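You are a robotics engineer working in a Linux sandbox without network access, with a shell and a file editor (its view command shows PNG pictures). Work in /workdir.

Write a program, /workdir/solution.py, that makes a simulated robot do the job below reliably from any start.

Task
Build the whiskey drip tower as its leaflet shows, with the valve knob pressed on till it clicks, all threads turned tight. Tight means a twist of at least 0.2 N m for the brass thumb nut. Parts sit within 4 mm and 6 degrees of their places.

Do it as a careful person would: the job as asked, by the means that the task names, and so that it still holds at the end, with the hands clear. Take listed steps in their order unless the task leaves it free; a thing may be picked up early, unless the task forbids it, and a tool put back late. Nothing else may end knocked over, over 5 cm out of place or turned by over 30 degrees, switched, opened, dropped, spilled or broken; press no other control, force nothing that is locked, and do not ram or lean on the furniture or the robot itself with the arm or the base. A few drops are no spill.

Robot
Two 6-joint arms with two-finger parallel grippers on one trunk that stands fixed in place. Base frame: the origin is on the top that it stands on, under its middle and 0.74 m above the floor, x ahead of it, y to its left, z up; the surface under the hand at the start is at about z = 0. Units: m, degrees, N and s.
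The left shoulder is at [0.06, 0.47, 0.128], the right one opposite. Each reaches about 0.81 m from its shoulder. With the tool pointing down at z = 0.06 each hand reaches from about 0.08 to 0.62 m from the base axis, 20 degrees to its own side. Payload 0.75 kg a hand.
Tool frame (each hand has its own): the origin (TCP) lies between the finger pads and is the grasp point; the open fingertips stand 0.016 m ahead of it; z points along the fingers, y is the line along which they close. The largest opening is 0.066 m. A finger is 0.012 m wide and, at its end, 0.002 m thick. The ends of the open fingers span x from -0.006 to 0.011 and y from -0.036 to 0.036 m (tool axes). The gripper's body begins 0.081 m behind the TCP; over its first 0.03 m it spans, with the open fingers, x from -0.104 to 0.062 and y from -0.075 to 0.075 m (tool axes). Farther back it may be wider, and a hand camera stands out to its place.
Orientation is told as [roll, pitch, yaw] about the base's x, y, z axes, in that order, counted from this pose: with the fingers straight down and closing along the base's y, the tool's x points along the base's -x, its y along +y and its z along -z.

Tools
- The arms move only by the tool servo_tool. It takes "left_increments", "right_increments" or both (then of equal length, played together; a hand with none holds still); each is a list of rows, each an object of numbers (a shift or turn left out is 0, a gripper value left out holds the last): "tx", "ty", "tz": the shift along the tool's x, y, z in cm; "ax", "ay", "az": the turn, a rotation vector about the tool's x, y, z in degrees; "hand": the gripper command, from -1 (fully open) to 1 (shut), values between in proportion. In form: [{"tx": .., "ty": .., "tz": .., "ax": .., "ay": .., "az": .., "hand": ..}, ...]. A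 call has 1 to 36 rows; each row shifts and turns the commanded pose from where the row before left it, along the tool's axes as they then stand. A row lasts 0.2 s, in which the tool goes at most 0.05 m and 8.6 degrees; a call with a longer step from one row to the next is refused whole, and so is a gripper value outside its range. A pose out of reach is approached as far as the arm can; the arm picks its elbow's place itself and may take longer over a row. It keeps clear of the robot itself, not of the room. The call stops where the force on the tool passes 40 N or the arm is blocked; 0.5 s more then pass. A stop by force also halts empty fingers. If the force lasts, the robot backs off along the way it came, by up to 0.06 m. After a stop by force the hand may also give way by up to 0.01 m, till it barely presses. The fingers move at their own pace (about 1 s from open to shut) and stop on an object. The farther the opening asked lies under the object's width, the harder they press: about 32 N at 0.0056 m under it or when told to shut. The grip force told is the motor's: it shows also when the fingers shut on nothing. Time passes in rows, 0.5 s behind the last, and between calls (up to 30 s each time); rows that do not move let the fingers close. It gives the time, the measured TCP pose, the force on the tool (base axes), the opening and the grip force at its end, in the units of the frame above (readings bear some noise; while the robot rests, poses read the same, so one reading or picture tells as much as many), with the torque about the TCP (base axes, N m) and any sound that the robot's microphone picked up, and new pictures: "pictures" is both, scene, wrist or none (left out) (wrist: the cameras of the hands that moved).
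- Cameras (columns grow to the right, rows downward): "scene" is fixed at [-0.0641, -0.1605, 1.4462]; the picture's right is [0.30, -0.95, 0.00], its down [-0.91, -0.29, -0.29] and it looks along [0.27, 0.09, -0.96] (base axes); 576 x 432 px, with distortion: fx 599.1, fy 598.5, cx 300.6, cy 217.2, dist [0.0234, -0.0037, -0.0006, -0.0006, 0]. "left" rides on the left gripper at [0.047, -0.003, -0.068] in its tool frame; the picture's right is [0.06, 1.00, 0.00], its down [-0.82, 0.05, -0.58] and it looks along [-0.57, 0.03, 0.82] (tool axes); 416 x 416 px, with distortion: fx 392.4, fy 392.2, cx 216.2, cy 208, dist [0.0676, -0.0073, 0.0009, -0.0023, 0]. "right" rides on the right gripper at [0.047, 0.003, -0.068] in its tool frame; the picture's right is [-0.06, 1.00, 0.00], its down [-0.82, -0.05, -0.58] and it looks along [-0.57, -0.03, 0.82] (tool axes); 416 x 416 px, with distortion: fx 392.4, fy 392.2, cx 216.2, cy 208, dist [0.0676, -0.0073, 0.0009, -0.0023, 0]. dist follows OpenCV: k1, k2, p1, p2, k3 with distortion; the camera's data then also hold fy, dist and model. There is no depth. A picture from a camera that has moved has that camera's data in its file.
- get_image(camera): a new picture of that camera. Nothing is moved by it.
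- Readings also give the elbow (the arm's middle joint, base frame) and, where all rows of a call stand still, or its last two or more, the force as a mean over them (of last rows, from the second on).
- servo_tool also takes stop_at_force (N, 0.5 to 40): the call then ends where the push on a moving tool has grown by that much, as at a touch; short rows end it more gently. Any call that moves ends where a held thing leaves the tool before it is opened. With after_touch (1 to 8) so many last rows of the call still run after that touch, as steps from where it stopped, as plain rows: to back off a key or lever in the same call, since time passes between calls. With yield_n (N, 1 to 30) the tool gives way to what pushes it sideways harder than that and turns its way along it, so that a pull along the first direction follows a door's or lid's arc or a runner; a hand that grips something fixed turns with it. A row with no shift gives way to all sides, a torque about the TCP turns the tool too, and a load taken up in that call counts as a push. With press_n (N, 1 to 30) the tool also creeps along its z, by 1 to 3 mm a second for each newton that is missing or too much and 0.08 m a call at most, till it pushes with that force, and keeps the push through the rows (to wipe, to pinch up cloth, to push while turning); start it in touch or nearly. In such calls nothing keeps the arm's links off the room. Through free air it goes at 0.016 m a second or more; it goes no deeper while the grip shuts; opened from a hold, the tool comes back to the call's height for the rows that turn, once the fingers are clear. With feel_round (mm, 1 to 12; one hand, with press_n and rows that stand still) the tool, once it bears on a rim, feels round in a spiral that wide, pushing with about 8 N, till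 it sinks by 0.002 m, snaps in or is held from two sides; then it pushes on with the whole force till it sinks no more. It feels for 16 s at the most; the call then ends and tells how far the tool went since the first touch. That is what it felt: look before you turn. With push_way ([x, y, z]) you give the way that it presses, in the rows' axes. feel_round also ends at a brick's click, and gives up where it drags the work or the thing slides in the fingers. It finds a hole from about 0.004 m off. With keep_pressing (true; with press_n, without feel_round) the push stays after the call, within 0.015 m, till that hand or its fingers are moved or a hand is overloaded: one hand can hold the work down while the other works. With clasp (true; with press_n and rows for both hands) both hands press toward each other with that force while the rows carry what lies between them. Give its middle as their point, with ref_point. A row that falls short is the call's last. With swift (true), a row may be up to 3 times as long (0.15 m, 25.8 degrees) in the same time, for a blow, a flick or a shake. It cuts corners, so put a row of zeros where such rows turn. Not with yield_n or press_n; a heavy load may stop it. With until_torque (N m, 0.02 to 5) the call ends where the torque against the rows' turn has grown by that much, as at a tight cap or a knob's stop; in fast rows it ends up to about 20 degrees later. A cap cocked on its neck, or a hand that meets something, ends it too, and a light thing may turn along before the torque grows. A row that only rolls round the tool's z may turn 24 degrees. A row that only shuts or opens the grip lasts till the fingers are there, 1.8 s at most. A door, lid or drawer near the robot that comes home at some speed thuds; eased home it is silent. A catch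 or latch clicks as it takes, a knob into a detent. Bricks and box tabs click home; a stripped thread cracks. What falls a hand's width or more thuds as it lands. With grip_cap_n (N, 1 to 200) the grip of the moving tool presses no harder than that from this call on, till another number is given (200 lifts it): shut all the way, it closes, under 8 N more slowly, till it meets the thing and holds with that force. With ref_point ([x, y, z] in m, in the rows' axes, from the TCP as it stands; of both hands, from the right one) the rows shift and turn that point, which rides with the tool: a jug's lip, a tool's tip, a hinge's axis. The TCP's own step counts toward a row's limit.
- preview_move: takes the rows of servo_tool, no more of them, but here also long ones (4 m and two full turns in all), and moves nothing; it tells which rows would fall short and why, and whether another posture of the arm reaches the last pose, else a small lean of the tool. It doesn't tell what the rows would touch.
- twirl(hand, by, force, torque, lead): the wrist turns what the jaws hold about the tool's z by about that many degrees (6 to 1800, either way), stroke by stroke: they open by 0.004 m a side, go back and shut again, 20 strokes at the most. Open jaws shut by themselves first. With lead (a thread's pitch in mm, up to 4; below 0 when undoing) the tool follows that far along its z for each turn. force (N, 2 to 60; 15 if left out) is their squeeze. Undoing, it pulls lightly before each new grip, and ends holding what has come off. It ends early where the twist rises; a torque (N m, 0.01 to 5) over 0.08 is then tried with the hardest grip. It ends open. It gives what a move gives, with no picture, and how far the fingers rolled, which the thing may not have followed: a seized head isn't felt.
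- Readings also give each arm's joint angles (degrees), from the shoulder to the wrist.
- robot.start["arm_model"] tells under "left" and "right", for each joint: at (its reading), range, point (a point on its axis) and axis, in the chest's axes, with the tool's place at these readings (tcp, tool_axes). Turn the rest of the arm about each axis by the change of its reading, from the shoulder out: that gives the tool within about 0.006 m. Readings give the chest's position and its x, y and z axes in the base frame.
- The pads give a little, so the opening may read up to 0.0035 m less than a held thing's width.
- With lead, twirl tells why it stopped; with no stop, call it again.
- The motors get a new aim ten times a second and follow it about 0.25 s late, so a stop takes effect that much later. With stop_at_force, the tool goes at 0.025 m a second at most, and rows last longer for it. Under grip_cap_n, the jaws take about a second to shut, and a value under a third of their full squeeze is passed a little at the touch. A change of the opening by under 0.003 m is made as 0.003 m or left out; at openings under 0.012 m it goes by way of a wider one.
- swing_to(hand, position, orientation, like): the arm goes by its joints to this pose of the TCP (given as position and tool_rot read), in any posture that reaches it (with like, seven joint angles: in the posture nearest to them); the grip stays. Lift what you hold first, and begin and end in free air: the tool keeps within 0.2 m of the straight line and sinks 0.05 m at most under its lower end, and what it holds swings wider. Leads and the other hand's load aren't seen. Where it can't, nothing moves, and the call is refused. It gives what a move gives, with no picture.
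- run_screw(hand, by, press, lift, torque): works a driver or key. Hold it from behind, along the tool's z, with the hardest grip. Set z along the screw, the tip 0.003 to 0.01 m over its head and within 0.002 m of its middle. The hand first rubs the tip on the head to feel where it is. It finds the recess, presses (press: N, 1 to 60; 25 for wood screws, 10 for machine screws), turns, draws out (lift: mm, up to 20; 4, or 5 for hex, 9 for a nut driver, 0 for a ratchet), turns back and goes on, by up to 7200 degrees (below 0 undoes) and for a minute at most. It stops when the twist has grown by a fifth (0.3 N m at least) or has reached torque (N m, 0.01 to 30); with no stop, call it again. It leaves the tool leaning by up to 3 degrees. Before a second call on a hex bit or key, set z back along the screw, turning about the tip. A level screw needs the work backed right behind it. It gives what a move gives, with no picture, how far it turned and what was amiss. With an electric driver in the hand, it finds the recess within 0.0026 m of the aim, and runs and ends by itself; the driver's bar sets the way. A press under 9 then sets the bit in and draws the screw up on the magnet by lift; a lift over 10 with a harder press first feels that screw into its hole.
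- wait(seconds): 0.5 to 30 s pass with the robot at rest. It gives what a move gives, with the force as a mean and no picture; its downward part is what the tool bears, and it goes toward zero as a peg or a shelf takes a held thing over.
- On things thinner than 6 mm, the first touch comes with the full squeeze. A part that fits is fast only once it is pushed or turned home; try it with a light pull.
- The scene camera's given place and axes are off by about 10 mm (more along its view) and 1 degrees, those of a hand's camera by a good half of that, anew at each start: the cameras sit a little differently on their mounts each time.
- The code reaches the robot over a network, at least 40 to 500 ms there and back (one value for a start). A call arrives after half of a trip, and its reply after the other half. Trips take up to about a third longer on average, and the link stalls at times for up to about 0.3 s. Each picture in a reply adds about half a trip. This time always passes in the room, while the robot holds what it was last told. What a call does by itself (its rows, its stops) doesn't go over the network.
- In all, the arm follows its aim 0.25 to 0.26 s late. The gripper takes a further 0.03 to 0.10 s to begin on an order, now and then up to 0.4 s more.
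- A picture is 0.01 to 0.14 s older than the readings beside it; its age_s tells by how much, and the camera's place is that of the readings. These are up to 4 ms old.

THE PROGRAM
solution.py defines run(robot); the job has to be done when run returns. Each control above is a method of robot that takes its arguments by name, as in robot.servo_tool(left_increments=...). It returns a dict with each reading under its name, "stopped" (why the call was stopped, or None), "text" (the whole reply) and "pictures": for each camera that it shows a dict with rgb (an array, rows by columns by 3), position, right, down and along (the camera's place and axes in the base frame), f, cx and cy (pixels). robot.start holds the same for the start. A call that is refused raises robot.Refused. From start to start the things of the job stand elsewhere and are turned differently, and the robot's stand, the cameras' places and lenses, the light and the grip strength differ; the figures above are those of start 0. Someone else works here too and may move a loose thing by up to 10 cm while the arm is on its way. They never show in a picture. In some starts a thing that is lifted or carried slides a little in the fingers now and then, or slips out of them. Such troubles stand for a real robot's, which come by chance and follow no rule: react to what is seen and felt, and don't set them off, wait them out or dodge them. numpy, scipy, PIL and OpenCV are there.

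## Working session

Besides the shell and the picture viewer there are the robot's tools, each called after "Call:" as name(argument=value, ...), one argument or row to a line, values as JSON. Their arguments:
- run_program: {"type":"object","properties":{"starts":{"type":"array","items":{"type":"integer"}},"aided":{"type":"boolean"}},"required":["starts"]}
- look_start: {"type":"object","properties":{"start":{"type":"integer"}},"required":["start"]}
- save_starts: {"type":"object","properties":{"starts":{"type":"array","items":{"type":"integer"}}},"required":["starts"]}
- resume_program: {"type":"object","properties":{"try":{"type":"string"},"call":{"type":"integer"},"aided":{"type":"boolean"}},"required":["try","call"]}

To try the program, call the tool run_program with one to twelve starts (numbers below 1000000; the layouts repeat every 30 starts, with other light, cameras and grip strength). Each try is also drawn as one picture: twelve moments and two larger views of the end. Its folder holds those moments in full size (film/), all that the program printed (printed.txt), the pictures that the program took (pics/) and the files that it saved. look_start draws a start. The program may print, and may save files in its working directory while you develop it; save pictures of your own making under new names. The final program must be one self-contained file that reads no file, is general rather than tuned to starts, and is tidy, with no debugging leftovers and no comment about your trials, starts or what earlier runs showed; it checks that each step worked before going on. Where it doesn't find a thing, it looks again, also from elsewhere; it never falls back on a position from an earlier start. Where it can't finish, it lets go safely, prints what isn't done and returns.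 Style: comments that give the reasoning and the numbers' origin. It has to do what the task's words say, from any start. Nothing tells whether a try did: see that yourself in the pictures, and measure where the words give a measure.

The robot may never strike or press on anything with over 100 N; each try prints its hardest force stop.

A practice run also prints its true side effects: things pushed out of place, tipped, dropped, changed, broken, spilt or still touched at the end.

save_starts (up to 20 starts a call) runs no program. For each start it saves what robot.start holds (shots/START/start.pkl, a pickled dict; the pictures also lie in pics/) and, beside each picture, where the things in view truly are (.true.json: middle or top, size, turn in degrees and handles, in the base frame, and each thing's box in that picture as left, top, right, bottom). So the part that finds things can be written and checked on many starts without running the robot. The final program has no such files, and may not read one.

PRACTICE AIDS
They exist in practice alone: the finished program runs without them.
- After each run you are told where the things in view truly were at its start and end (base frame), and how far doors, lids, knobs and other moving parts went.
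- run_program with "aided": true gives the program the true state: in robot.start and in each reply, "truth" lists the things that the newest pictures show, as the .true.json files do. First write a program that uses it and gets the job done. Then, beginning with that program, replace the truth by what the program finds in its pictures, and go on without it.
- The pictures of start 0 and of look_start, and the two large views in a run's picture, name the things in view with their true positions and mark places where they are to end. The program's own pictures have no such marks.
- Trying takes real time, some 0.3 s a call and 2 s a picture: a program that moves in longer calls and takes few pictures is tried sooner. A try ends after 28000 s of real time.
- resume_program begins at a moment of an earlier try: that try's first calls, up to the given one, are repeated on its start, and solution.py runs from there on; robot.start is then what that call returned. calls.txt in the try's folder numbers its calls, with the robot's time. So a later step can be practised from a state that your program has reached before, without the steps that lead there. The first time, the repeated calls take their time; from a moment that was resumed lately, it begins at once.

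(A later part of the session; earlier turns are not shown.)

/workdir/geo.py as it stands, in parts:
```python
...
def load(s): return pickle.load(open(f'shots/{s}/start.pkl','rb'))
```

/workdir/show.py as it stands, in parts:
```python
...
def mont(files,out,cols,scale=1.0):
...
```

```bash
cd /workdir; cat src/c_view.py src/d_cal.py src/f_room.py
```

```text
# ---------------------------------------------------------------- pictures

def told_camera(picture):
    axes = np.array([picture["right"], picture["down"], picture["along"]], float).T
    left, _, right = np.linalg.svd(axes)
    return frame(picture["position"], left @ right)


# The corners of a finger (tool axes; y counts from its pad).
FINGER_CORNERS = np.array([(side * x, y, z) for side in (-1, 1) for x, y, z in (
    (6, 0, 17), (6, 3, 17), (12, 0, 0), (12, 9, 0), (17, 3, -20), (17, 19, -20), (24, 6, -45), (24, 27, -45))]) * MM


class View:
    """A picture of a hand's camera with the lens's distortion taken out, and where it was taken."""

    def __init__(self, picture, arm, joints):
        self.focal = np.array([picture["f"], picture.get("fy", picture["f"])])
        self.centre = np.array([picture["cx"], picture["cy"]])
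        lens = np.array([[self.focal[0], 0, self.centre[0]], [0, self.focal[1], self.centre[1]], [0, 0, 1]])
        self.size = np.array(picture["rgb"].shape[1::-1])
        maps = cv2.initUndistortRectifyMap(lens, np.array(picture.get("dist", np.zeros(5)), float), None,
                                           lens, tuple(self.size), cv2.CV_32FC1)
        self.rgb = cv2.remap(np.asarray(picture["rgb"], np.uint8), *maps, cv2.INTER_CUBIC,
                             borderMode=cv2.BORDER_REPLICATE)
        self.arm, self.joints, self.opening = arm, joints, arm.width
        self.place()

    def place(self):
        self.tool = self.arm.tool_at(self.joints)
        self.pose = self.tool @ self.arm.mount

    @property
    def eye(self):
        return self.pose[:3, 3]

    def project(self, points):
        local = (np.asarray(points, float) - self.eye) @ self.pose[:3, :3]
        return local[..., :2] / np.maximum(local[..., 2:], 1e-3) * self.focal + self.centre

    def bearings(self, pixels):
        """Directions through pixels, in the camera's axes."""
        flat = (np.asarray(pixels, float) - self.centre) / self.focal
        return np.concatenate([flat, np.ones(flat.shape[:-1] + (1,))], -1)

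    def on_level(self, pixels, height):
        rays = self.bearings(pixels) @ self.pose[:3, :3].T
        return self.eye + rays * (height - self.eye[2]) / np.minimum(rays[..., 2:], -1e-3)

    def soft(self):
        """Log colours, in which an edge is as strong in shade as in light."""
        return cv2.GaussianBlur(np.log(self.rgb.astype(np.float32) + 20), (0, 0), 0.7)

    def unhidden(self):
        """Where the hand's own fingers are not in the picture."""
        mask = np.ones(self.size[::-1], np.uint8)
        mask[:4] = mask[-4:] = mask[:, :4] = mask[:, -4:] = 0
        for side in (1, -1):
            corners = (FINGER_CORNERS + (0, self.opening / 2, 0)) * (1, side, 1)
            pixels = self.project(carry(self.pose @ inverse(self.arm.mount), corners))
            outline = cv2.convexHull(np.round(np.clip(pixels, -4000, 4000)).astype(np.int32))
            cv2.polylines(cv2.fillConvexPoly(mask, outline, 0), [outline], True, 0, 15)
        return mask > 0

    def clear_at(self, pixels):
        column, row = np.moveaxis(np.clip(np.round(pixels), 0, self.size - 1).astype(int), -1, 0)
        return self.unhidden[row, column]

    def from_above(self, centre, height, half, pitch):
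        """The level plane at `height` as seen from straight above: columns along x, rows along y."""
        line = np.arange(-half, half, pitch)
        x, y = np.meshgrid(centre[0] + line, centre[1] + line)
        pixels = self.project(np.stack([x, y, np.full_like(x, height)], -1))
        return sample(self.rgb, pixels, cv2.INTER_CUBIC), self.clear_at(pixels)


def sample(image, pixels, how=cv2.INTER_LINEAR):
    return cv2.remap(image, np.asarray(pixels, np.float32), None, how, borderMode=cv2.BORDER_REPLICATE)


# ---------------------------------------------------------------- calibration on the granite

SLAB_TOP = 0.018
SPECKLE_PITCH = 0.7 * MM    # about one pixel of a view from above the rods


def granite_in(view, centre, half, pitch=1.5 * MM):
    """Where a view shows busy texture that is paler than the wood: only the slab has that over a hand's width."""
    top, seen = view.from_above(centre, SLAB_TOP, half, pitch)
    top = np.log(top.astype(np.float32) + 20)
    grey = top.mean(-1)
    busy = cv2.GaussianBlur(abs(grey - cv2.GaussianBlur(grey, (0, 0), 2)), (0, 0), 2)
    blueness = np.diff(view.soft[::8, ::8, ::2])
    pale = cv2.GaussianBlur(top[..., 2] - top[..., 0], (0, 0), 3) > np.percentile(blueness, 15) + 0.25
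    return (busy > 0.04) & pale & seen, seen


def speckles(view, centre, half=0.14):
    """SIFT features of the slab's plane around `centre`: bearings in the camera's axes, and descriptors."""
    top, seen = view.from_above(centre, SLAB_TOP, half, SPECKLE_PITCH)
    granite = cv2.resize(granite_in(view, centre, half)[0].astype(np.uint8), seen.shape[::-1])
    mask = cv2.erode(granite & seen, np.ones((5, 5), np.uint8))
    spots, descriptors = cv2.SIFT_create(contrastThreshold=0.03).detectAndCompute(
        cv2.cvtColor(top, cv2.COLOR_RGB2GRAY), mask)
    if len(spots) < 8:
        return np.zeros((0, 3)), np.zeros((0, 128), np.float32)
    places = np.array([spot.pt for spot in spots]) * SPECKLE_PITCH - half + centre[:2]
    return view.bearings(view.project(np.c_[places, np.full(len(places), SLAB_TOP)])), descriptors


def on_slab(poses, bearings):
    rays = (poses[..., :3, :3] @ bearings[..., None])[..., 0]
    return poses[..., :2, 3] + rays[..., :2] * (SLAB_TOP - poses[..., 2, 3:]) / rays[..., 2:]


def pair_up(first, second):
    """Index pairs of descriptors that match clearly better than any other (Lowe's ratio)."""
    if min(len(first), len(second)) < 8:
        return np.zeros((0, 2), int)
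    found = cv2.BFMatcher().knnMatch(first, second, k=2)
    return np.array([(a.queryIdx, a.trainIdx) for a, b in found if a.distance < 0.78 * b.distance],
                    int).reshape(-1, 2)


def calibrate(views, centre):
    """Finds each arm's joint offsets and camera mount from views of the level, speckled slab.

    The same speckle has to fall on the same spot of the slab from every view. Returns the views that
    took part with their features, and the disagreement that is left, in metres.
    """
    features = [speckles(view, centre) for view in views]
    pairs, bearings = [], []
    for i, j in itertools.combinations(range(len(views)), 2):
        found = pair_up(features[i][1], features[j][1])
        if len(found) < 20:
            continue
        a, b = features[i][0][found[:, 0]], features[j][0][found[:, 1]]
        _, agree = cv2.findHomography(on_slab(views[i].pose, a) / MM, on_slab(views[j].pose, b) / MM,
                                      cv2.RANSAC, 0.7)
        agree = np.flatnonzero(agree) if agree is not None else []
        if len(agree) >= 20:
            # Speckles come sorted along x, so this spreads a few over what both views show.
            chosen = agree[np.linspace(0, len(agree) - 1, 9).astype(int)]
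            pairs += [(i, j)] * len(chosen)
            bearings.append(np.stack([a[chosen], b[chosen]], 1))
    if not pairs:
        raise Trouble("the views of the foot have nothing in common")
    pairs, bearings = np.array(pairs), np.concatenate(bearings)
    arms = sorted({view.arm for view in views}, key=lambda arm: arm.name)
    owner = np.array([arms.index(view.arm) for view in views])
    joints = np.array([view.joints for view in views])
    # Expected sizes: joint offsets, the mount's and the arm base's shift and turn, and a reading's own error.
    per_arm = np.r_[np.array([0.8, 0.6, 0.6, 3, 3, 3]) * DEG, [8 * MM] * 3, [0.6 * DEG] * 3,
                    6 * MM, 6 * MM, 2 * MM, [0.25 * DEG] * 3]
    sizes = np.r_[np.tile(per_arm, len(arms)), np.full(joints.size, 0.05 * DEG)]

    def cameras(scaled):
        values = scaled * sizes
        read = joints + values[18 * len(arms):].reshape(-1, 6)
        poses = np.zeros((len(views), 4, 4))
        for number, arm in enumerate(arms):
            own = values[18 * number:18 * number + 18]
            arm.offset, arm.mount = own[:6], arm.told_mount @ nudge(own[6:12])
            arm.base = frame(arm.shoulder) @ nudge(own[12:]) @ frame(-arm.shoulder)
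            poses[owner == number] = arm.tool_at(read[owner == number]) @ arm.mount
        return poses

    def gaps(scaled):
        spots = on_slab(cameras(scaled)[pairs], bearings)
        return (spots[:, 0] - spots[:, 1]).ravel()

    solution = optimize.least_squares(lambda x: np.r_[gaps(x) / (0.4 * MM), x], np.zeros(len(sizes)),
                                      loss="soft_l1", f_scale=2.0, max_nfev=30, ftol=1e-4).x
    left_over = np.median(abs(gaps(solution)))
    for view, pose in zip(views, cameras(solution)):
        view.place()
        view.pose = pose
    return [(views[i], features[i]) for i in np.unique(pairs)], left_over


# ---------------------------------------------------------------- keeping clear

def drum(pose, radius, bottom, top):
    """An obstacle: a cylinder along the z of `pose`."""
    return pose @ frame((0, 0, (bottom + top) / 2)), (radius, 0.0, (top - bottom) / 2)


def block(pose, low, high):
    """An obstacle: a box between two corners given in the axes of `pose`."""
    low, high = np.array(low, float), np.array(high, float)
    return pose @ frame((low + high) / 2), tuple((high - low) / 2)


def distances(points, solids):
    """How far each point is outside the nearest of the solids."""
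    points = points.astype(np.float32)
    nearest = np.full(points.shape[:-1], 1.0, np.float32)
    flat = points.reshape(-1, 3)
    low, high = flat.min(0) - 0.08, flat.max(0) + 0.08
    for pose, half in solids:
        extent = abs(pose[:3, :3]) @ (half[0], half[1] or half[0], half[2])
        if (pose[:3, 3] + extent < low).any() or (pose[:3, 3] - extent > high).any():
            continue
        x, y, z = abs(pose[:3, :3].T.astype(np.float32) @ (flat - pose[:3, 3].astype(np.float32)).T)
        over = [x - half[0], y - half[1]] if half[1] else [np.sqrt(x * x + y * y) - half[0]]
        over.append(z - half[2])
        outside = np.sqrt(sum(np.maximum(side, 0) ** 2 for side in over))
        np.minimum(nearest, (outside + np.minimum(np.maximum.reduce(over), 0)).reshape(nearest.shape), out=nearest)
    return nearest


# Balls (x, y, z, radius in mm, tool axes) that cover the gripper, as measured in pictures of it.
# A finger's y counts from its pad.
FINGER_BALLS = np.array([(side * x, y, z, radius) for side in (-1, 1) for x, y, z, radius in (
    (3.5, 1.5, 15, 2), (5, 3, 9, 3), (7.5, 4.5, 1, 4.5), (8.5, 7, -9, 7), (9, 11, -21, 9),
    (12, 15, -35, 12), (13, 16, -49, 12), (7, 15, -64, 12))]) * MM
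BODY_BALLS = np.array(
    [(x, y, -84, 13) for x in (-7, 7) for y in (-64, -46, -28, -10, 10, 28, 46, 64)]        # the rail
    + [(-27, 0, -90, 18), (25, 0, -86, 15), (50, 0, -76, 12), (50, 0, -88, 13)]             # plate, camera
    + [(x, y, z, 17) for x in (-101, -78) for y in (-11, 11) for z in (-106, -124)]         # the block opposite
    + [(-52, 0, -112, 20), (-15, 0, -115, 31), (0, 0, -150, 36), (0, 0, -195, 42)]) * MM    # motor and wrist
ARM_RADIUS = 0.04


def hand_balls(opening):
    one = FINGER_BALLS + (0, opening / 2, 0, 0)
    return np.vstack([one, one * (1, -1, 1, 1), BODY_BALLS])


def arm_balls(arm, joints, opening, load_balls=None):
    """Centres (poses x balls x 3) and radii of the balls that cover an arm and what it holds."""
    elbow, wrist, _ = arm.chain(joints + arm.offset)
    balls = hand_balls(opening) if load_balls is None else np.vstack([hand_balls(opening), load_balls])
    links = [elbow + share * (wrist - elbow) for share in np.linspace(0, 0.85, 6)]
    # The upper arm runs straight out and only then bends toward the elbow.
    upper = (turn(2, arm.side * joints[:, 0]) @ turn(1, joints[:, 1]))[..., 2]
    links += [arm.shoulder + reach * upper for reach in (0.16, 0.23, 0.3)]
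    centres = np.concatenate([carry(arm.tool_at(joints), balls[:, :3]), np.stack(links, 1)], 1)
    return centres, np.r_[balls[:, 3], np.full(len(links), ARM_RADIUS)]


def arm_solids(arm, joints):
    """An arm as an obstacle to the other one, and to its sight."""
    elbow, wrist, _ = arm.chain(joints + arm.offset)
    tool, pad = arm.tool_at(joints), arm.opening / 2
    fingers = [block(tool @ turn_pose(side), (-x, pad + inner, back), (x, pad + outer, front))
               for side in (0, math.pi) for x, inner, outer, back, front in
               np.array([(9, 0, 6, 4, 17), (14, 0, 14, -18, 4), (24, 3, 27, -72, -18)]) * MM]
    return fingers + [block(tool, (-0.03, -0.077, -0.097), (0.03, 0.077, -0.07)),
                      block(tool, (0, -0.012, -0.1), (0.064, 0.012, -0.066)),
                      block(tool, (-0.118, -0.028, -0.14), (0, 0.028, -0.09)), drum(tool, 0.045, -0.24, -0.09),
                      drum(frame(elbow, upright_to(wrist - elbow)), ARM_RADIUS, -0.04, FOREARM)]


class Room:
    """All that an arm must not touch, and ways around it."""

    def __init__(self, arms):
        self.arms = arms
        self.parts = []
        here = np.eye(4)
        # The table, the walls that close in on it, the camera mast and the arms' own bases.
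        self.fixed = [block(here, (-1, -1, -1), (2, 1, 0)), block(here, (0.75, -1, -1), (2, 1, 2)),
                      block(here, (-1, 0.59, -1), (2, 2, 2)), block(here, (-1, -2, -1), (2, -0.59, 2)),
                      drum(here, 0.055, 0, 0.03), drum(here, 0.035, 0, 2)]
        self.fixed += [drum(frame(arm.shoulder * (1, 1, 0)), radius, 0, top)
                       for arm in arms for radius, top in ((0.108, 0.02), (0.075, 0.16))]
        self.unseen = []    # stand-ins for things that have not been looked at yet

    def solids(self, arm, without=()):
        solids = self.fixed
        for part in self.parts:
            if part not in without and all(part is not each.load for each in self.arms):
                solids = solids + part.shape.solids(part.pose)
        for other in self.arms:
            if other is not arm:
                solids = solids + arm_solids(other, other.joints)
                if other.load and other.load not in without:
                    solids = solids + other.load.shape.solids(other.tool @ other.hold)
        return solids

    def gaps(self, arm, joints, opening=None, load_balls=None, without=()):
        """The least distance to anything, for each of a stack of postures; -1 where a joint is out of range."""
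        joints = np.asarray(joints, float)
        flat = joints.reshape(-1, 6)
        gaps = np.full(len(flat), -1.0)
        usable = np.flatnonzero(arm.in_range(flat, 4 * DEG))
        solids = self.solids(arm, without) + self.unseen
        for first in range(0, len(usable), 400):
            some = usable[first:first + 400]
            centres, radii = arm_balls(arm, flat[some], arm.opening if opening is None else opening, load_balls)
            gaps[some] = (distances(centres, solids) - radii).min(1)
        return gaps.reshape(joints.shape[:-1])

    def route(self, arm, goal, margin=0.022):
        """Corners of a free way in joint space: the shortest through a handful of lifted postures."""
        start = arm.joints
        load_balls = arm.load.shape.balls(arm.hold) if arm.load else None
        ends = arm.tool_at(np.array([start, goal]))
        end_gaps = self.gaps(arm, [start, goal], load_balls=load_balls)

        def free(joints):
            # Next to its ends a way may pass as near to things as the ends themselves do.
            away = length(arm.tool_at(joints)[:, None, :3, 3] - ends[:, :3, 3])
            needed = np.minimum(margin, (end_gaps - 1 * MM + 0.15 * away).min(1))
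            return self.gaps(arm, joints, load_balls=load_balls) >= needed

        lifted = [raised(end @ frame((0, 0, -back)), up) for end in ends
                  for back in (0, 0.05, 0.11) for up in (0, 0.05, 0.11, 0.18, 0.26) if back or up]
        nodes = arm.joints_for(np.array(lifted))
        chance = np.random.default_rng(0)
        blocked, passed = set(), set()
        nodes = np.vstack([start, goal, nodes[arm.in_range(nodes) & free(np.nan_to_num(nodes))]])
        for _ in range(4):
            tips = arm.tool_at(nodes)[:, :3, 3]
            cost = length(tips[:, None] - tips) + 0.15 * abs(nodes[:, None] - nodes).max(-1) + 0.03
            for _ in range(120):
                for i, j in blocked:
                    cost[i, j] = cost[j, i] = 0
                _, before = csgraph.dijkstra(cost, indices=0, return_predecessors=True)
                if before[1] < 0:
                    break
                way = [1]
                while way[0]:
                    way.insert(0, before[way[0]])
                for i, j in zip(way, way[1:]):
                    if (i, j) not in passed:
                        count = 3 + int(max(cost[i, j] / 0.018, abs(nodes[i] - nodes[j]).max() / (5 * DEG)))
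                        if not free(np.linspace(nodes[i], nodes[j], count)[1:-1]).all():
                            blocked.add((i, j))
                            break
                        passed.add((i, j))
                else:
                    return nodes[way[1:]]
            extra = start + chance.random((60, 1)) * (goal - start) + chance.normal(size=(60, 6)) * 0.45
            extra = extra[arm.in_range(extra)]
            nodes = np.vstack([nodes, extra[free(extra)][:14]])
        raise NoWay("no free way for the %s arm" % arm.name)

    def travel(self, arm, goal):
        """Takes an arm through free air to a posture."""
        stopped = arm.follow(arm.paced(self.route(arm, goal)))
        if stopped:
            raise Trouble("the %s arm met something on its way: %s" % (arm.name, stopped))

    def viewpoints(self, arm, target, ranges, elevations, margin=0.018, without=(), width=0.015):
        """Free postures whose camera has `target` in its middle and in plain sight; and their ways of looking."""
        heading, elevation, roll, distance = (grid.ravel() for grid in np.meshgrid(
            np.arange(0, 360, 20) * DEG, np.array(elevations) * DEG, np.arange(0, 360, 45) * DEG, ranges))
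        axes = turn(2, heading) @ turn(1, math.pi / 2 + elevation) @ turn(2, roll)
        eyes = target - axes[..., 2] * distance[:, None]
        joints = arm.joints_for(frame(eyes, axes) @ inverse(arm.mount))
        good = np.flatnonzero(arm.in_range(joints) & (abs(joints[:, 3]) < 100 * DEG))
        if len(good):
            share = np.linspace(0.1, 0.85, 14)[:, None, None]
            sight = distances(eyes[good] + share * (target - eyes[good]), self.solids(arm, without))
            good = good[(sight > width * share[..., 0]).all(0)]
        if len(good):
            good = good[self.gaps(arm, joints[good]) > margin]
        return joints[good], axes[good, :, 2]
```

```bash
cd /workdir; cat src/g_shape.py src/h_parts.py src/i_fit.py src/k_survey.py dev.py off.py e7.py mk.sh
```

```text
# ---------------------------------------------------------------- the shapes of the parts

class Shape:
    """A part's form in its own axes (origin in the middle of its underside), given in millimetres.

    `turned` lists (x, y, outline) of round pieces; an outline is a closed loop of (radius, height) that
    runs outward along the underside, up the outside and back. `plate` is (low corner, high corner) of a
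    flat piece, and `bores` lists (x, y, radius) of the holes through it.
    """

    GRAIN = 0.25 * MM

    def __init__(self, name, outline=None, turned=(), plate=None, bores=(), glassy=False):
        self.name, self.glassy = name, glassy
        self.turned = [(np.array([x, y, 0]) * MM, np.array(loop, float) * MM)
                       for x, y, loop in ([(0, 0, outline)] if outline else turned)]
        self.plate = None if plate is None else np.array(plate, float) * MM
        self.bores = np.array(bores, float).reshape(-1, 3) * MM
        self.round = plate is None
        self.height = max([loop[:, 1].max() for _, loop in self.turned] + ([] if self.round else [self.plate[1, 2]]))
        self.radius = self.turned[0][1][:, 0].max() if self.round else length(self.plate[1, :2])
        self.middle = np.array([0, 0, self.height / 2])
        self.sections = []
        for _, loop in self.turned:
            section = np.zeros((loop.max(0) / self.GRAIN + 3).astype(int)[::-1], np.uint8)
            self.sections.append(cv2.fillPoly(section, [np.round(loop / self.GRAIN).astype(np.int32)], 1) > 0)
        self.creases = self.find_creases()

    def find_creases(self):
        """Points, directions and outward normals along all sharp edges."""
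        found = []

        def circle(centre, radius, height, outward):
            angle = np.linspace(0, 2 * math.pi, int(np.clip(radius / (0.5 * MM), 14, 48)), endpoint=False)
            ray = np.c_[np.cos(angle), np.sin(angle), 0 * angle]
            found.append((centre + radius * ray + height * UP, np.cross(UP, ray), outward[0] * ray + outward[1] * UP))

        for centre, loop in self.turned:
            ways = unit(np.roll(loop, -1, 0) - loop)
            for (radius, height), way in zip(loop, unit(ways + np.roll(ways, 1, 0))):
                if radius > 0:
                    circle(centre, radius, height, (way[1], -way[0]))
        if not self.round:
            for level, side in zip(self.plate[:, 2], (-0.7, 0.7)):
                for x, y, radius in self.bores:
                    circle(np.array([x, y, 0]), radius, level, (-0.7, side))
                corners = np.array([(self.plate[i, 0], self.plate[j, 1], level)
                                    for i, j in ((0, 0), (1, 0), (1, 1), (0, 1))])
                for start, end in zip(corners, np.roll(corners, -1, 0)):
                    way = np.tile(unit(end - start), (24, 1))
                    found.append((np.linspace(start, end, 26)[1:-1], way, 0.7 * np.cross(way, UP) + side * UP))
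        return [np.vstack(column) for column in zip(*found)]

    def bands(self):
        """(centre, radius, bottom, top) of stacked cylinders that enclose the round pieces."""
        bands = []
        for centre, loop in self.turned:
            for start, end in zip(loop, np.roll(loop, -1, 0)):
                if end[1] > start[1]:
                    marks = np.linspace(start, end, 2 + int(abs(end[0] - start[0]) / (6 * MM)))
                    bands += [(centre, max(a[0], b[0]), a[1], b[1]) for a, b in zip(marks, marks[1:])]
        return bands

    def solids(self, pose):
        return [drum(pose @ frame(centre), *size) for centre, *size in self.bands] + (
            [] if self.round else [block(pose, *self.plate)])

    def skin(self):
        """Points all over the outside, about a centimetre apart."""
        if not self.round:
            x, y = np.meshgrid(*(np.linspace(low, high, 12) for low, high in self.plate.T[:2]))
            return np.c_[x.ravel(), y.ravel(), np.full(x.size, self.plate[:, 2].mean())]
        return np.array([(radius * math.cos(angle), radius * math.sin(angle), height)
                         for _, radius, bottom, top in self.bands
                         for height in np.linspace(bottom, top, 2 + int((top - bottom) / 0.016))
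                         for angle in np.linspace(0, 2 * math.pi, 4 + int(radius / 0.004), endpoint=False)])

    def balls(self, pose):
        return np.c_[carry(pose, self.skin), np.full(len(self.skin), 2 * MM)]

    def contains(self, points):
        inside = np.zeros(points.shape[:-1], bool)
        for (centre, _), section in zip(self.turned, self.sections):
            radius = np.hypot(points[..., 0] - centre[0], points[..., 1] - centre[1])
            inside |= section[np.clip(np.round(points[..., 2] / self.GRAIN), -1, section.shape[0] - 1).astype(int),
                              np.minimum(np.round(radius / self.GRAIN), section.shape[1] - 1).astype(int)]
        if not self.round:
            solid = ((points > self.plate[0]) & (points < self.plate[1])).all(-1)
            for x, y, radius in self.bores:
                solid &= np.hypot(points[..., 0] - x, points[..., 1] - y) > radius
            inside |= solid
        return inside

    def edges(self, eye):
        """Points and directions of the creases and outlines seen from `eye`, and which are seen directly."""
        found = [self.creases]
        for centre, loop in self.turned:
            to_eye = eye - centre
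            for start, end in zip(loop, np.roll(loop, -1, 0)):
                run = end - start
                if run[1] < 2.5 * MM:
                    continue
                # A wall's outline lies where its normal is square to the line of sight.
                cosine = (start[0] + run[0] / run[1] * (to_eye[2] - start[1])) / (length(to_eye[:2]) + 1e-9)
                if abs(cosine) > 0.98:
                    continue
                count = int(np.clip(length(run) / (3.5 * MM), 2, 20))
                along = start + (np.arange(count)[:, None] + 0.5) / count * run
                for angle in math.atan2(to_eye[1], to_eye[0]) + np.array([-1, 1]) * math.acos(cosine):
                    ray = np.array([math.cos(angle), math.sin(angle), 0])
                    way = np.tile(unit(run[0] * ray + run[1] * UP), (count, 1))
                    found.append((centre + along[:, :1] * ray + along[:, 1:] * UP, way, np.tile(ray, (count, 1))))
        points, ways, outward = (np.vstack(column) for column in zip(*found))
        steps = np.arange(0.5, min(2 * self.radius + self.height, 0.09) / MM, 1.8)[:, None, None] * MM
        direct = ~self.contains(points + 0.6 * MM * outward + steps * unit(eye - points)).any(0)
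        shown = direct | self.glassy
        return points[shown], ways[shown], direct[shown]


class Part:
    def __init__(self, shape, pose):
        self.shape, self.pose = shape, pose
        self.fitted = False     # whether it is in its place in the tower

    @property
    def middle(self):
        return carry(self.pose, self.shape.middle)


def tube(bore, outer, height, bevel):
    return [(bore + bevel, 0), (outer, 0), (outer, height), (bore + bevel, height), (bore, height - bevel), (bore, bevel)]


ROD_PLACES = [(0, 55), (-55, -40), (55, -40)]
FOOT = Shape("tower foot", plate=((-90, -75, 0), (90, 85, 18)),
             turned=[(0, 0, [(29.5, 18), (33, 18), (33, 24), (29.5, 24)])]
             + [(x, y, [(0, 18), (4, 18), (4, 249), (3, 250), (0, 250)]) for x, y in ROD_PLACES])
DECK = Shape("walnut tower deck", plate=((-68, -54, 0), (68, 69, 8)),
             bores=[(0, 0, 24.6)] + [(x, y, 5) for x, y in ROD_PLACES])
FLASK = Shape("catch flask", [(0, 0), (28, 0), (28, 34), (14.8, 54), (14.8, 68), (12.2, 68), (12.2, 53.5),
                              (25.4, 33.5), (25.4, 3), (0, 3)], glassy=True)
JAR = Shape("clear spice jar", [(2, 0), (5, 0), (23.7, 13), (23.7, 22), (29, 22), (29, 70), (26, 70), (26, 26),
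                                (2.8, 26)], glassy=True)
TANK = Shape("amber whiskey tank", [(2, 0), (5, 0), (23.7, 13), (23.7, 22), (29, 22), (29, 82), (26.3, 82), (26, 26),
                                    (4, 26)], glassy=True)
FILTER = Shape("stem filter", [(0, 0), (24.7, 0), (24.7, 4), (6, 4), (6, 76.5), (4.6, 78), (0, 78)])
BASKET = Shape("spice basket", [(7, 0), (24.7, 0), (24.7, 56), (21.4, 56), (21.4, 4), (7, 4)])
SPREADER = Shape("drip spreader", [(6.5, 0), (27, 0), (27, 4), (12, 4), (12, 16), (6.5, 16)])
VALVE = Shape("valve rod", [(0, 0), (3, 0), (3, 9), (6, 9), (6, 80), (5, 81), (3.5, 81), (3.5, 90), (2.7, 91), (0, 91)])
LID = Shape("tank lid", [(6.6, 0), (25.3, 0), (25.3, 7), (29, 7), (29, 19), (6.6, 19)])
SHORT = Shape("short copper spacer", tube(4.5, 8, 88, 0.8))
LONG = Shape("long black spacer", tube(4.5, 8, 108, 0.8))
NUT = Shape("brass thumb nut", [(4, 0), (13, 0), (13, 15), (4, 15)])
KNOB = Shape("black valve knob", [(4, 0), (10, 0), (10, 14), (8, 16), (0, 16), (0, 10), (4, 10)])


# ---------------------------------------------------------------- fitting a shape to pictures

def edge_profiles(shape, pose, view, reach, hiding):
    """For each edge point in a view: the contrast across it out to `reach` pixels, and how it moves with the pose."""
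    points, ways, direct = shape.edges(carry(inverse(pose), view.eye))
    points, ways = carry(pose, points), ways @ pose[:3, :3].T
    pixels = view.project(points)
    keep = view.clear_at(pixels) & ((points - view.eye) @ view.pose[:3, 2] > 0.03)
    if hiding and keep.any():
        sight = unit(view.eye - points[keep])
        keep[keep] = (distances(points[keep] + np.arange(2, 130, 4)[:, None, None] * MM * sight, hiding) > 0).all(0)
    points, ways, direct, pixels = points[keep], ways[keep], direct[keep], pixels[keep]
    if len(points) < 6:
        return None
    along = unit(view.project(points + MM * ways) - pixels)
    across = along[:, ::-1] * (1, -1)
    slope = np.stack([((view.project(points + 1e-4 * axis) - pixels) * across).sum(-1) / 1e-4
                      for axis in np.eye(3)], -1)
    slope = np.c_[slope, np.cross(points - carry(pose, shape.middle), slope)]
    grid = pixels[:, None] + across[:, None] * np.arange(-reach - 0.5, reach + 1, 0.5)[:, None]
    strip = sum(sample(view.soft, grid + step * along[:, None]) for step in (-1.5, 0, 1.5)) / 3
    return length(strip[:, 2:] - strip[:, :-2]), slope, np.where(direct, 1.0, 0.4), pixels


def fit(shape, pose, views, spread, hiding=(), blur=(3.0, 1.5, 0.8)):
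    """Moves a shape until its edges lie on those in the pictures.

    `spread` tells how far its middle may be off along the base's axes, and its turn about them.
    Gives the pose, and from 0 to 1 how much of the edges was found there.
    """
    spread = np.maximum(spread, 1e-6)
    moved = np.zeros(6)
    for width in blur:
        reach = int(2.5 * width + 2)
        found = [edge_profiles(shape, pose, view, reach, hiding) for view in views]
        found = [each for each in found if each]
        if not found:
            return pose, 0.0
        contrast, slope, weight, _ = (np.concatenate(column) for column in zip(*found))
        offsets = np.arange(-reach, reach + 0.1, 0.5)
        # Each point shares one vote among the edges near it; a flat strip casts next to none.
        votes = contrast ** 2 / ((contrast ** 2).sum(1, keepdims=True) + 2 * EDGE_FLOOR ** 2 * reach ** 0.5)
        step = np.zeros(6)
        for _ in range(6):
            miss = offsets - (slope @ step)[:, None]
            share = votes * np.exp(-0.5 * (miss / width) ** 2)
            trust = weight / (share.sum(1) + 0.1) / (4 * width ** 2)
            matrix = (slope.T * (trust * share.sum(1))) @ slope + np.diag(spread ** -2.0)
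            step += 1.5 * np.linalg.solve(matrix, slope.T @ (trust * (share * miss).sum(1))
                                          - (moved + step) / spread ** 2)
        moved += step
        middle = carry(pose, shape.middle)
        pose = frame(middle) @ nudge(step) @ frame(-middle) @ pose
    on_edge = np.where(abs(offsets - (slope @ step)[:, None]) <= 1, contrast, 0).max(1)
    sharp = np.clip(on_edge / EDGE_FLOOR - 0.5, 0, 1) * (on_edge / (contrast.max(1) + 1e-6)) ** 2
    return pose, float(weight @ sharp / (weight.sum() + 10))


EDGE_FLOOR = 0.05   # change of log colour over a pixel; grain and wood texture stay about at this


# ---------------------------------------------------------------- getting to know the bench

ROD_TIP = 0.25
TALLEST_LOOSE = 0.125       # a long spacer on its tray, and a little more
BENCH_LOW, BENCH_HIGH = np.array([0.02, -0.58]), np.array([0.74, 0.58])


class Bench:
    """The arms, what they know of the bench, and how they look at it."""

    def __init__(self, robot):
        self.link = Link(robot)
        self.arms = [Arm(self.link, name) for name in ("left", "right")]
        self.room = Room(self.arms)
        self.foot = None

    def other(self, arm):
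        return self.arms[arm is self.arms[0]]

    def nearer_arm(self, point):
        return self.arms[int(point[1] < 0)]

    def park(self, arm):
        """High over the arm's own end of the table, out of the other one's way."""
        home = arm.joints_for(frame((0.33, -0.41 * arm.side, 0.33), leaning(math.pi, -10 * DEG)))
        if abs(arm.joints - home).max() > 4 * DEG:
            self.room.travel(arm, home)

    def rise(self, arm):
        """The hands start lower than the rods' tips, so they go straight up, leaning as far as the reach asks."""
        start = arm.tool
        outward = unit((start[:3, 3] - arm.shoulder) * (1, 1, 0))
        for lean in range(0, 60, 8):
            goal = frame((*start[:2, 3], 0.32), nudge(np.r_[0, 0, 0, np.cross(outward, UP) * lean * DEG])[:3, :3]
                         @ start[:3, :3])
            if arm.in_range(arm.straight(goal), 3 * DEG).all() and arm.in_range(arm.joints_for(goal)):
                arm.glide(goal)
                return
        raise Trouble("the %s hand cannot rise" % arm.name)

    def look_at(self, arm, target, ranges, elevations, prefer=None, **options):
        """A picture of `target` from the handiest free posture; `prefer` adds a cost to (postures, ways of looking)."""
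        postures, sights = self.room.viewpoints(arm, np.asarray(target, float), ranges, elevations, **options)
        cost = 0.25 * abs(postures - arm.joints).max(1) + 0.1 * abs(postures[:, 3])
        if prefer:
            cost += prefer(postures, sights)
        for best in np.argsort(cost)[:4]:
            try:
                self.room.travel(arm, postures[best])
            except NoWay:
                continue
            return arm.look()
        return None

    def overview(self, arm, spots):
        """Pictures from about 0.38 m up, as nearly straight down on each spot as the arm can get."""
        views = [self.look_at(arm, (x, y, 0.1), (0.28, 0.33), (85, 72, 60, 48), without=self.room.parts,
                              prefer=lambda _, sights: 1.5 * sights[:, 2]) for x, y in spots]
        return [view for view in views if view]

    def find_slab(self):
        """The slab's middle, to a few centimetres, since the cameras are not calibrated yet."""
        centre, half, pitch = np.array([0.38, 0.0]), 0.45, 1.5 * MM
        hits = looks = 0
        for y in (0.04, 0.26):
            for arm in self.arms:
                for view in self.overview(arm, [(x, -y * arm.side) for x in (0.44, 0.26)]):
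                    granite, seen = granite_in(view, centre, half, pitch)
                    hits, looks = hits + granite.astype(np.float32), looks + seen.astype(np.float32)
                self.park(arm)
            share = cv2.blur(hits / np.maximum(looks, 1), (100, 100))
            if share.max() > 0.5:
                rows, columns = np.nonzero(share > 0.9 * share.max())
                return np.r_[centre - half + pitch * np.array([columns.mean(), rows.mean()]), SLAB_TOP]
        raise Trouble("the foot is nowhere to be seen")

    def slab_views(self, arm, slab, count=7):
        """Views with the joints as unlike as can be, and the slab off the middle, which tells range from scale."""
        postures = np.vstack([self.room.viewpoints(arm, slab + 0.06 * turn(2, angle)[:, 0], (0.32, 0.42), (50, 68))[0]
                              for angle in np.arange(4) * math.pi / 2])
        chosen = [postures[np.argmin(length(postures - arm.joints))]]
        while len(chosen) < count:
            apart = length((postures[:, None] - np.array(chosen)) * (2, 2, 2, 1, 1, 0.7)).min(1)
            chosen.append(postures[np.argmax(apart)])
        views = []
        for joints in sorted(chosen, key=lambda joints: joints[5]):
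            try:
                self.room.travel(arm, joints)
            except NoWay:
                continue
            views.append(arm.look())
        return views

    def survey(self):
        here = np.eye(4)
        for arm in self.arms:
            self.rise(arm)
        self.room.unseen = [block(here, (0.1, -0.3, 0), (0.8, 0.3, ROD_TIP + 0.01))]
        for arm in self.arms:
            self.park(arm)
        slab = self.find_slab()
        self.room.unseen = [block(here, (0.0, -0.38, 0), (0.8, 0.38, TALLEST_LOOSE)),
                            block(here, (0.15, -0.6, 0), (0.8, 0.6, TALLEST_LOOSE)),
                            block(here, (0.55, -0.32, 0), (0.8, 0.28, ROD_TIP + 0.02)),
                            drum(frame(slab), 0.12, 0, ROD_TIP)]
        close, wide = [], []
        for arm in self.arms:
            wide += self.overview(arm, [(x, -y * arm.side) for row, y in enumerate((0.46, 0.33, 0.2, 0.06))
                                        for x in (0.14, 0.3, 0.45, 0.59)[::1 if row % 2 else -1]])
            close += self.slab_views(arm, slab)
            self.park(arm)
        return slab, close, wide
import pickle,sys,time,os
_f=open('log.txt','w')
def say(*a): print(*a,file=_f,flush=True)
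np.set_printoptions(precision=2,suppress=True,linewidth=220)
VIEWS=[]
def vdump(v,tag=''):
    d={k:x for k,x in v.__dict__.items() if k in('focal','centre','size','rgb','joints','opening','tool','pose')};d['name']=v.arm.name;d['tag']=tag;d['told']=v.arm.told_mount;d['other']={k:v.arm.link.reading[k] for k in v.arm.link.reading if k.endswith(('position','tool_rot','width','angles'))}
    d['_v']=v
    VIEWS.append(d)
def vsave(extra=None):
    out=[]
    for d in VIEWS:
        d=dict(d);v=d.pop('_v');d['pose']=v.pose;d['tool']=v.tool;d['cal']=(v.arm.offset,v.arm.base,v.arm.mount);out.append(d)
    pickle.dump(out,open('views.pkl','wb'))
    if extra is not None: pickle.dump(extra,open('extra.pkl','wb'))
def run(robot):
    try: run1(robot)
    except Exception:
        import traceback;say(traceback.format_exc())
    vsave()
# offline helpers: rebuild arms and views from a dump
import glob,pickle,time,sys
for _f in sorted(glob.glob('/workdir/src/[a-y]_*.py')): exec(compile(open(_f).read(),_f,'exec'))
from show import mont
np.set_printoptions(precision=2,suppress=True,linewidth=220)
def load_views(run):
    D=pickle.load(open(run+'/views.pkl','rb'));arms={};V=[]
    for d in D:
        if d['name'] not in arms:
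            a=Arm.__new__(Arm);a.name=d['name'];a.side=1. if a.name=='right' else -1.;a.shoulder=np.array([.06,-.47*a.side,.128]);a.offset=np.zeros(6);a.base=np.eye(4);a.told_mount=a.mount=d['told'];a.load=None;a.opening=OPEN;arms[a.name]=a
        v=View.__new__(View);v.__dict__.update(d);v.arm=arms[d['name']];V.append(v)
        if 'cal' in d: v.arm.offset,v.arm.base,v.arm.mount=d['cal']
    return arms,V
def bgr(v,s=1): return cv2.resize(v.rgb[...,::-1],None,fx=s,fy=s,interpolation=cv2.INTER_CUBIC)
def overlay(v,shape,pose,s=3,h=None,col=(0,255,0),im=None):
    p,_,d=shape.edges(carry(inverse(pose),v.eye));uv=v.project(carry(pose,p))
    im=bgr(v,s) if im is None else im
    for (x,y),k,c in zip(uv,d,v.clear_at(uv)):
        if c: cv2.circle(im,(int((x+.5)*s),int((y+.5)*s)),1,col if k else (255,0,255),-1)
    if h is None: return im
    c=(v.project(carry(pose,shape.middle))+.5)*s
    return cv2.getRectSubPix(im,(h,h),tuple(map(float,c)))
def ortho(V,z,p=1.5):
    x,y=np.meshgrid(np.arange(-50,850,p),np.arange(-700,700,p),indexing='ij');P=np.stack([x,y,0*x+z],-1)[::-1,::-1]*MM;acc=0;w=0
    for v in V:
        uv=v.project(P);m=v.clear_at(uv)*unit(v.eye-P)[...,2]**8
        acc=acc+m[...,None]*sample(v.rgb,uv)[...,::-1];w=w+m
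    im=(acc/(w[...,None]+1e-9)).astype(np.uint8)
    for yy in range(-600,601,100):
        for xx in range(0,801,100): cv2.circle(im,(int((700-yy)/p),int((850-xx)/p)),2,(255,0,0),-1)
    return im
def run1(robot):
    b=Bench(robot);slab,close,wide=b.survey()
    for v in close: vdump(v,'cal')
    for v in wide: vdump(v,'survey')
    say('slab',slab*1000,len(close),len(wide),b.link.reading['t'],time.process_time())
    used,left=calibrate(close+[v for v in wide if v.clear_at(v.project(slab))],slab);say('cal',len(used),left*1000,time.process_time())
    for a in b.arms: say(a.name,a.offset/DEG,(inverse(a.told_mount)@a.mount)[:3,3]*1000,(carry(a.base,a.shoulder)-a.shoulder)*1000,rotation_vector(a.base[:3,:3])/DEG)
    for v in wide: v.place()
    pickle.dump(slab,open('extra.pkl','wb'))
#!/bin/bash
cd /workdir; cat src/[a-y]_*.py dev.py "$@" > solution.py; python3 -m py_compile solution.py
```

```bash
cd /workdir; ls runs; ls runs/014_start13; tail -20 runs/014_start13/calls.txt | cut -c1-400; cat runs/014_start13/log.txt; cat show.py; python3 -c "
import json
d=json.load(open('shots/1/pics/000_scene.true.json')) if False else None
"; ls shots/1 shots/1/pics
```

```text
002_start1
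004_start9
005_start9
006_start9
007_start21
007_start39
007_start9
008_start9
009_start1
010_start1
011_start1
012_start0
013_start17
013_start7
014_start13
014_start20
014_start22
014_start26
014_start6
014_start7
calls.txt
film
film.png
log.txt
pics
printed.txt
solution.py
views.pkl
92 156.8 s servo_tool
93 157.0 s get_image
94 159.0 s servo_tool
95 159.2 s get_image
96 167.3 s servo_tool
97 172.2 s servo_tool
98 172.4 s get_image
99 176.0 s servo_tool
100 176.2 s get_image
101 182.5 s servo_tool
102 182.7 s get_image
103 190.9 s servo_tool
104 195.0 s servo_tool
105 195.2 s get_image
106 200.2 s servo_tool
107 200.3 s get_image
108 208.5 s servo_tool
109 210.2 s servo_tool
110 210.4 s get_image
111 211.9 s servo_tool
Traceback (most recent call last):
  File "solution.py", line 1012, in run
    try: run1(robot)
         ~~~~^^^^^^^
  File "solution.py", line 1017, in run1
    b=Bench(robot);slab,close,wide=b.survey()
                                   ~~~~~~~~^^
  File "solution.py", line 993, in survey
    close += self.slab_views(arm, slab)
             ~~~~~~~~~~~~~~~^^^^^^^^^^^
  File "solution.py", line 971, in slab_views
    self.room.travel(arm, joints)
    ~~~~~~~~~~~~~~~~^^^^^^^^^^^^^
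  File "solution.py", line 646, in travel
    raise Trouble("the %s arm met something on its way: %s" % (arm.name, stopped))
<run_path>.Trouble: the right arm met something on its way: stopped in row 4 (right hand): the arm was blocked; the commanded pose is now the measured one

import sys,cv2,numpy as np
def mont(files,out,cols,scale=1.0):
    ims=[cv2.imread(f) if isinstance(f,str) else f for f in files]
    ims=[cv2.resize(i,None,fx=scale,fy=scale,interpolation=cv2.INTER_CUBIC) for i in ims]
    h=max(i.shape[0] for i in ims);w=max(i.shape[1] for i in ims)
    rows=(len(ims)+cols-1)//cols
    M=np.zeros((rows*h,cols*w,3),np.uint8)
    for k,i in enumerate(ims):
        M[(k//cols)*h:(k//cols)*h+i.shape[0],(k%cols)*w:(k%cols)*w+i.shape[1]]=i
    cv2.imwrite(out,M)
if __name__=='__main__':
    mont(sys.argv[4:],sys.argv[1],int(sys.argv[2]),float(sys.argv[3]))
shots/1:
pics
start.pkl

shots/1/pics:
000_left.json
000_left.png
000_left.true.json
000_right.json
000_right.png
000_right.true.json
000_scene.json
000_scene.png
000_scene.true.json
```

```bash
cd /workdir; cat > solution.py <<'EOF'
def run(robot):
    print(robot.start['text'])
    r=robot.wait(seconds=0.5); print(r['text'])
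EOF
```

```text
(no output)
```

Call:
resume_program(
  try="014_start13",
  call=111,
)

```text
start 13: the program ran to its end; ended at 213 s after 1 calls; force stops 0; side effects: none; picture: runs/015_start13/film.png
truly, at the start (base frame, m): tower foot middle [0.238, 0.003, 0.125], turned 79.0 degrees; catch flask middle [0.413, -0.337, 0.042], turned -120.0 degrees; short copper spacer middle [0.275, 0.175, 0.052], turned -90.0 degrees; long black spacer middle [0.325, 0.2, 0.062], turned -90.0 degrees; short copper spacer middle [0.275, 0.225, 0.052], turned -90.0 degrees; long black spacer middle [0.325, 0.25, 0.062], turned -90.0 degrees; short copper spacer middle [0.275, 0.275, 0.052], turned -90.0 degrees; long black spacer middle [0.325, 0.3, 0.062], turned -90.0 degrees; walnut tower deck middle [0.457, 0.366, 0.024], turned -90.0 degrees; walnut tower deck middle [0.457, 0.214, 0.024], turned -90.0 degrees; clear spice jar middle [0.423, 0.027, 0.035], turned -8.0 degrees; spice basket middle [0.249, -0.438, 0.033], turned -156.0 degrees; amber whiskey tank middle [0.599, -0.437, 0.041], turned -10.0 degrees; valve rod middle [0.49, -0.27, 0.057], turned -90.0 degrees; tank lid middle [0.55, -0.306, 0.015], turned -117.0 degrees; brass thumb nut middle [0.156, 0.276, 0.008], turned -25.0 degrees
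truly, at the end (base frame, m): tower foot middle [0.238, 0.003, 0.125], turned 79.0 degrees; catch flask middle [0.413, -0.337, 0.042], turned -120.0 degrees; short copper spacer middle [0.275, 0.175, 0.052], turned -90.0 degrees; long black spacer middle [0.325, 0.2, 0.062], turned -90.0 degrees; short copper spacer middle [0.275, 0.225, 0.052], turned -90.0 degrees; long black spacer middle [0.325, 0.25, 0.062], turned -90.0 degrees; short copper spacer middle [0.275, 0.275, 0.052], turned -90.0 degrees; long black spacer middle [0.325, 0.3, 0.062], turned -90.0 degrees; walnut tower deck middle [0.457, 0.366, 0.024], turned -90.0 degrees; walnut tower deck middle [0.457, 0.214, 0.024], turned -90.0 degrees; clear spice jar middle [0.423, 0.027, 0.035], turned -8.0 degrees; stem filter middle [0.322, -0.178, 0.047], turned -43.0 degrees; spice basket middle [0.249, -0.438, 0.033], turned -156.0 degrees; drip spreader middle [0.399, -0.473, 0.008], turned -131.0 degrees; amber whiskey tank middle [0.599, -0.437, 0.041], turned -10.0 degrees; valve rod middle [0.49, -0.27, 0.057], turned -90.0 degrees
t: 211.9
left_position: [0.3298, 0.4112, 0.3269]
left_tool_rot: [-1.1, -10.0, 0.2]
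left_wrist_force: [0.1, -0.5, 0.4]
left_moment: [0.0, 0.03, 0.01]
left_grip_width: 0.066
left_grip_force: 0.0
left_joint angles: [13.2, -19.4, 0.0, 91.4, -1.3, 98.1, 12.9]
left_elbow: [0.0181, 0.48, 0.4309]
right_position: [0.2163, -0.2417, 0.2934]
right_tool_rot: [-5.8, 71.2, -102.7]
right_wrist_force: [4.7, 1.3, 1.3]
right_moment: [-0.07, 0.01, 0.05]
right_grip_width: 0.066
right_grip_force: 0.1
right_joint angles: [16.7, -42.3, 0.0, 138.5, 72.4, 65.9, 93.3]
right_elbow: [-0.091, -0.5151, 0.39]
right joints allow a turn about the tool's z of: [80.0, -260.0]
the right upper arm leant on something, up to 17 N
chest position: [-0.0001, 0.0002, 0.1281]
chest axes: [[1.0, 0.0, 0.0], [0.0, 1.0, 0.0], [0.0, 0.0, 1.0]]
stops so far: 1
stopped in row 4 (right hand): the arm was blocked; the commanded pose is now the measured one
t: 213.1
left_position: [0.3298, 0.4112, 0.3269]
left_tool_rot: [-1.1, -10.0, 0.1]
left_wrist_force: [0.1, 1.0, -0.2]
left_mean force: [0.12, 0.31, 0.35]
left_moment: [-0.04, 0.0, -0.04]
left_grip_width: 0.066
left_grip_force: 0.1
left_joint angles: [13.2, -19.4, 0.0, 91.4, -1.3, 98.1, 12.9]
left_elbow: [0.0181, 0.48, 0.4309]
right_position: [0.2161, -0.2419, 0.2939]
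right_tool_rot: [-5.6, 71.3, -102.6]
right_wrist_force: [2.9, 0.9, 1.1]
right_mean force: [2.94, 0.54, 1.41]
right_moment: [-0.07, 0.0, 0.06]
right_grip_width: 0.066
right_grip_force: 0.1
right_joint angles: [16.6, -42.4, 0.0, 138.6, 72.4, 65.9, 93.3]
right_elbow: [-0.0921, -0.5149, 0.3901]
chest position: [-0.0001, 0.0002, 0.1281]
chest axes: [[1.0, 0.0, 0.0], [0.0, 1.0, 0.0], [0.0, 0.0, 1.0]]
stops so far: 1
```

View /workdir/runs/015_start13/film.png

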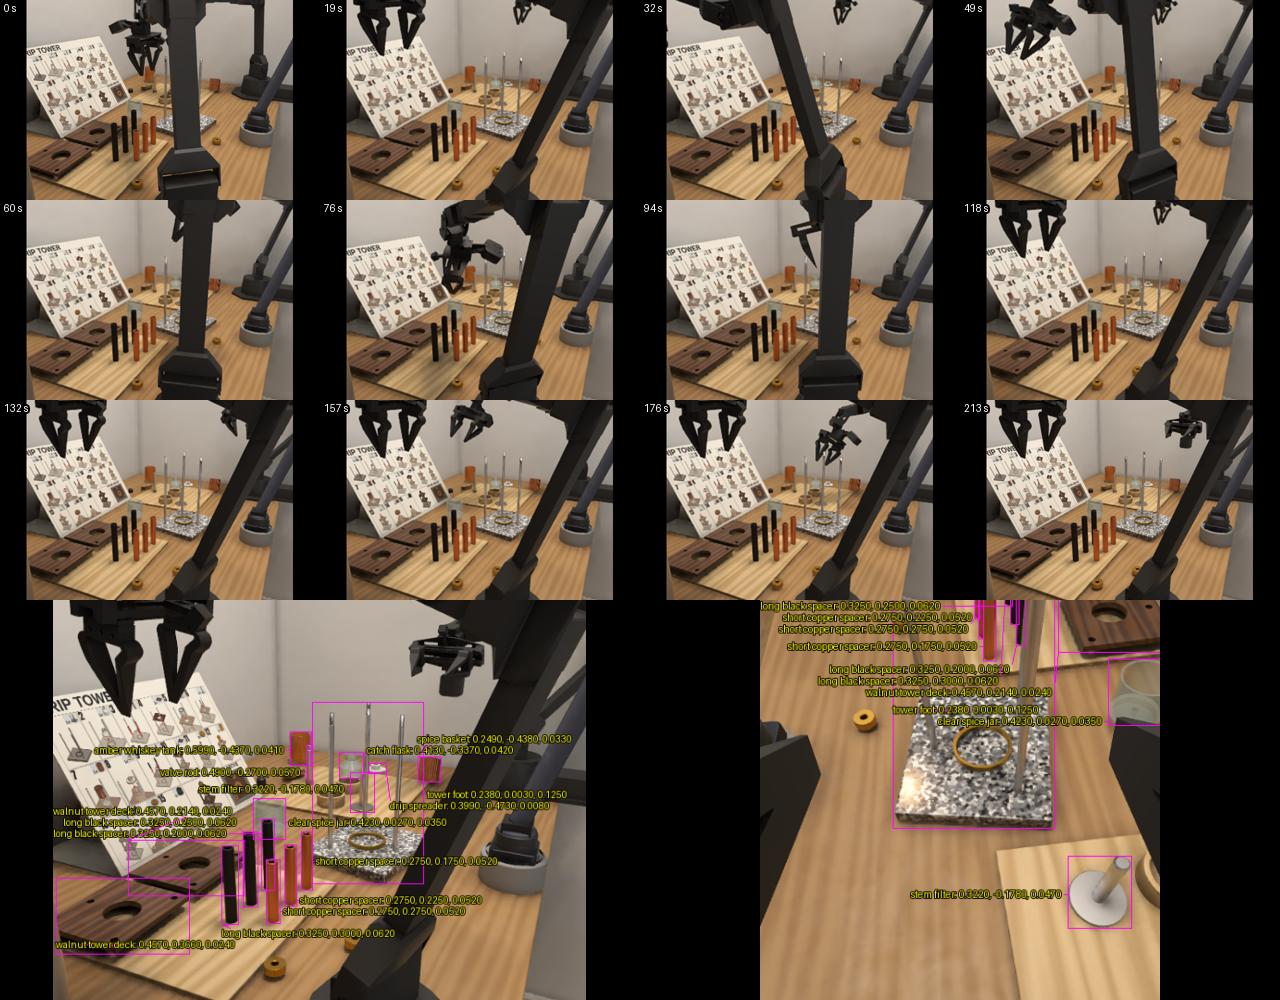

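```bash
cd /workdir; python3 -c "
from show import mont
mont(['shots/%d/pics/000_scene.png'%s for s in (13,0,1,7,22,26)],'v/a.png',3,1.0)"
```

```text
(no output)
```

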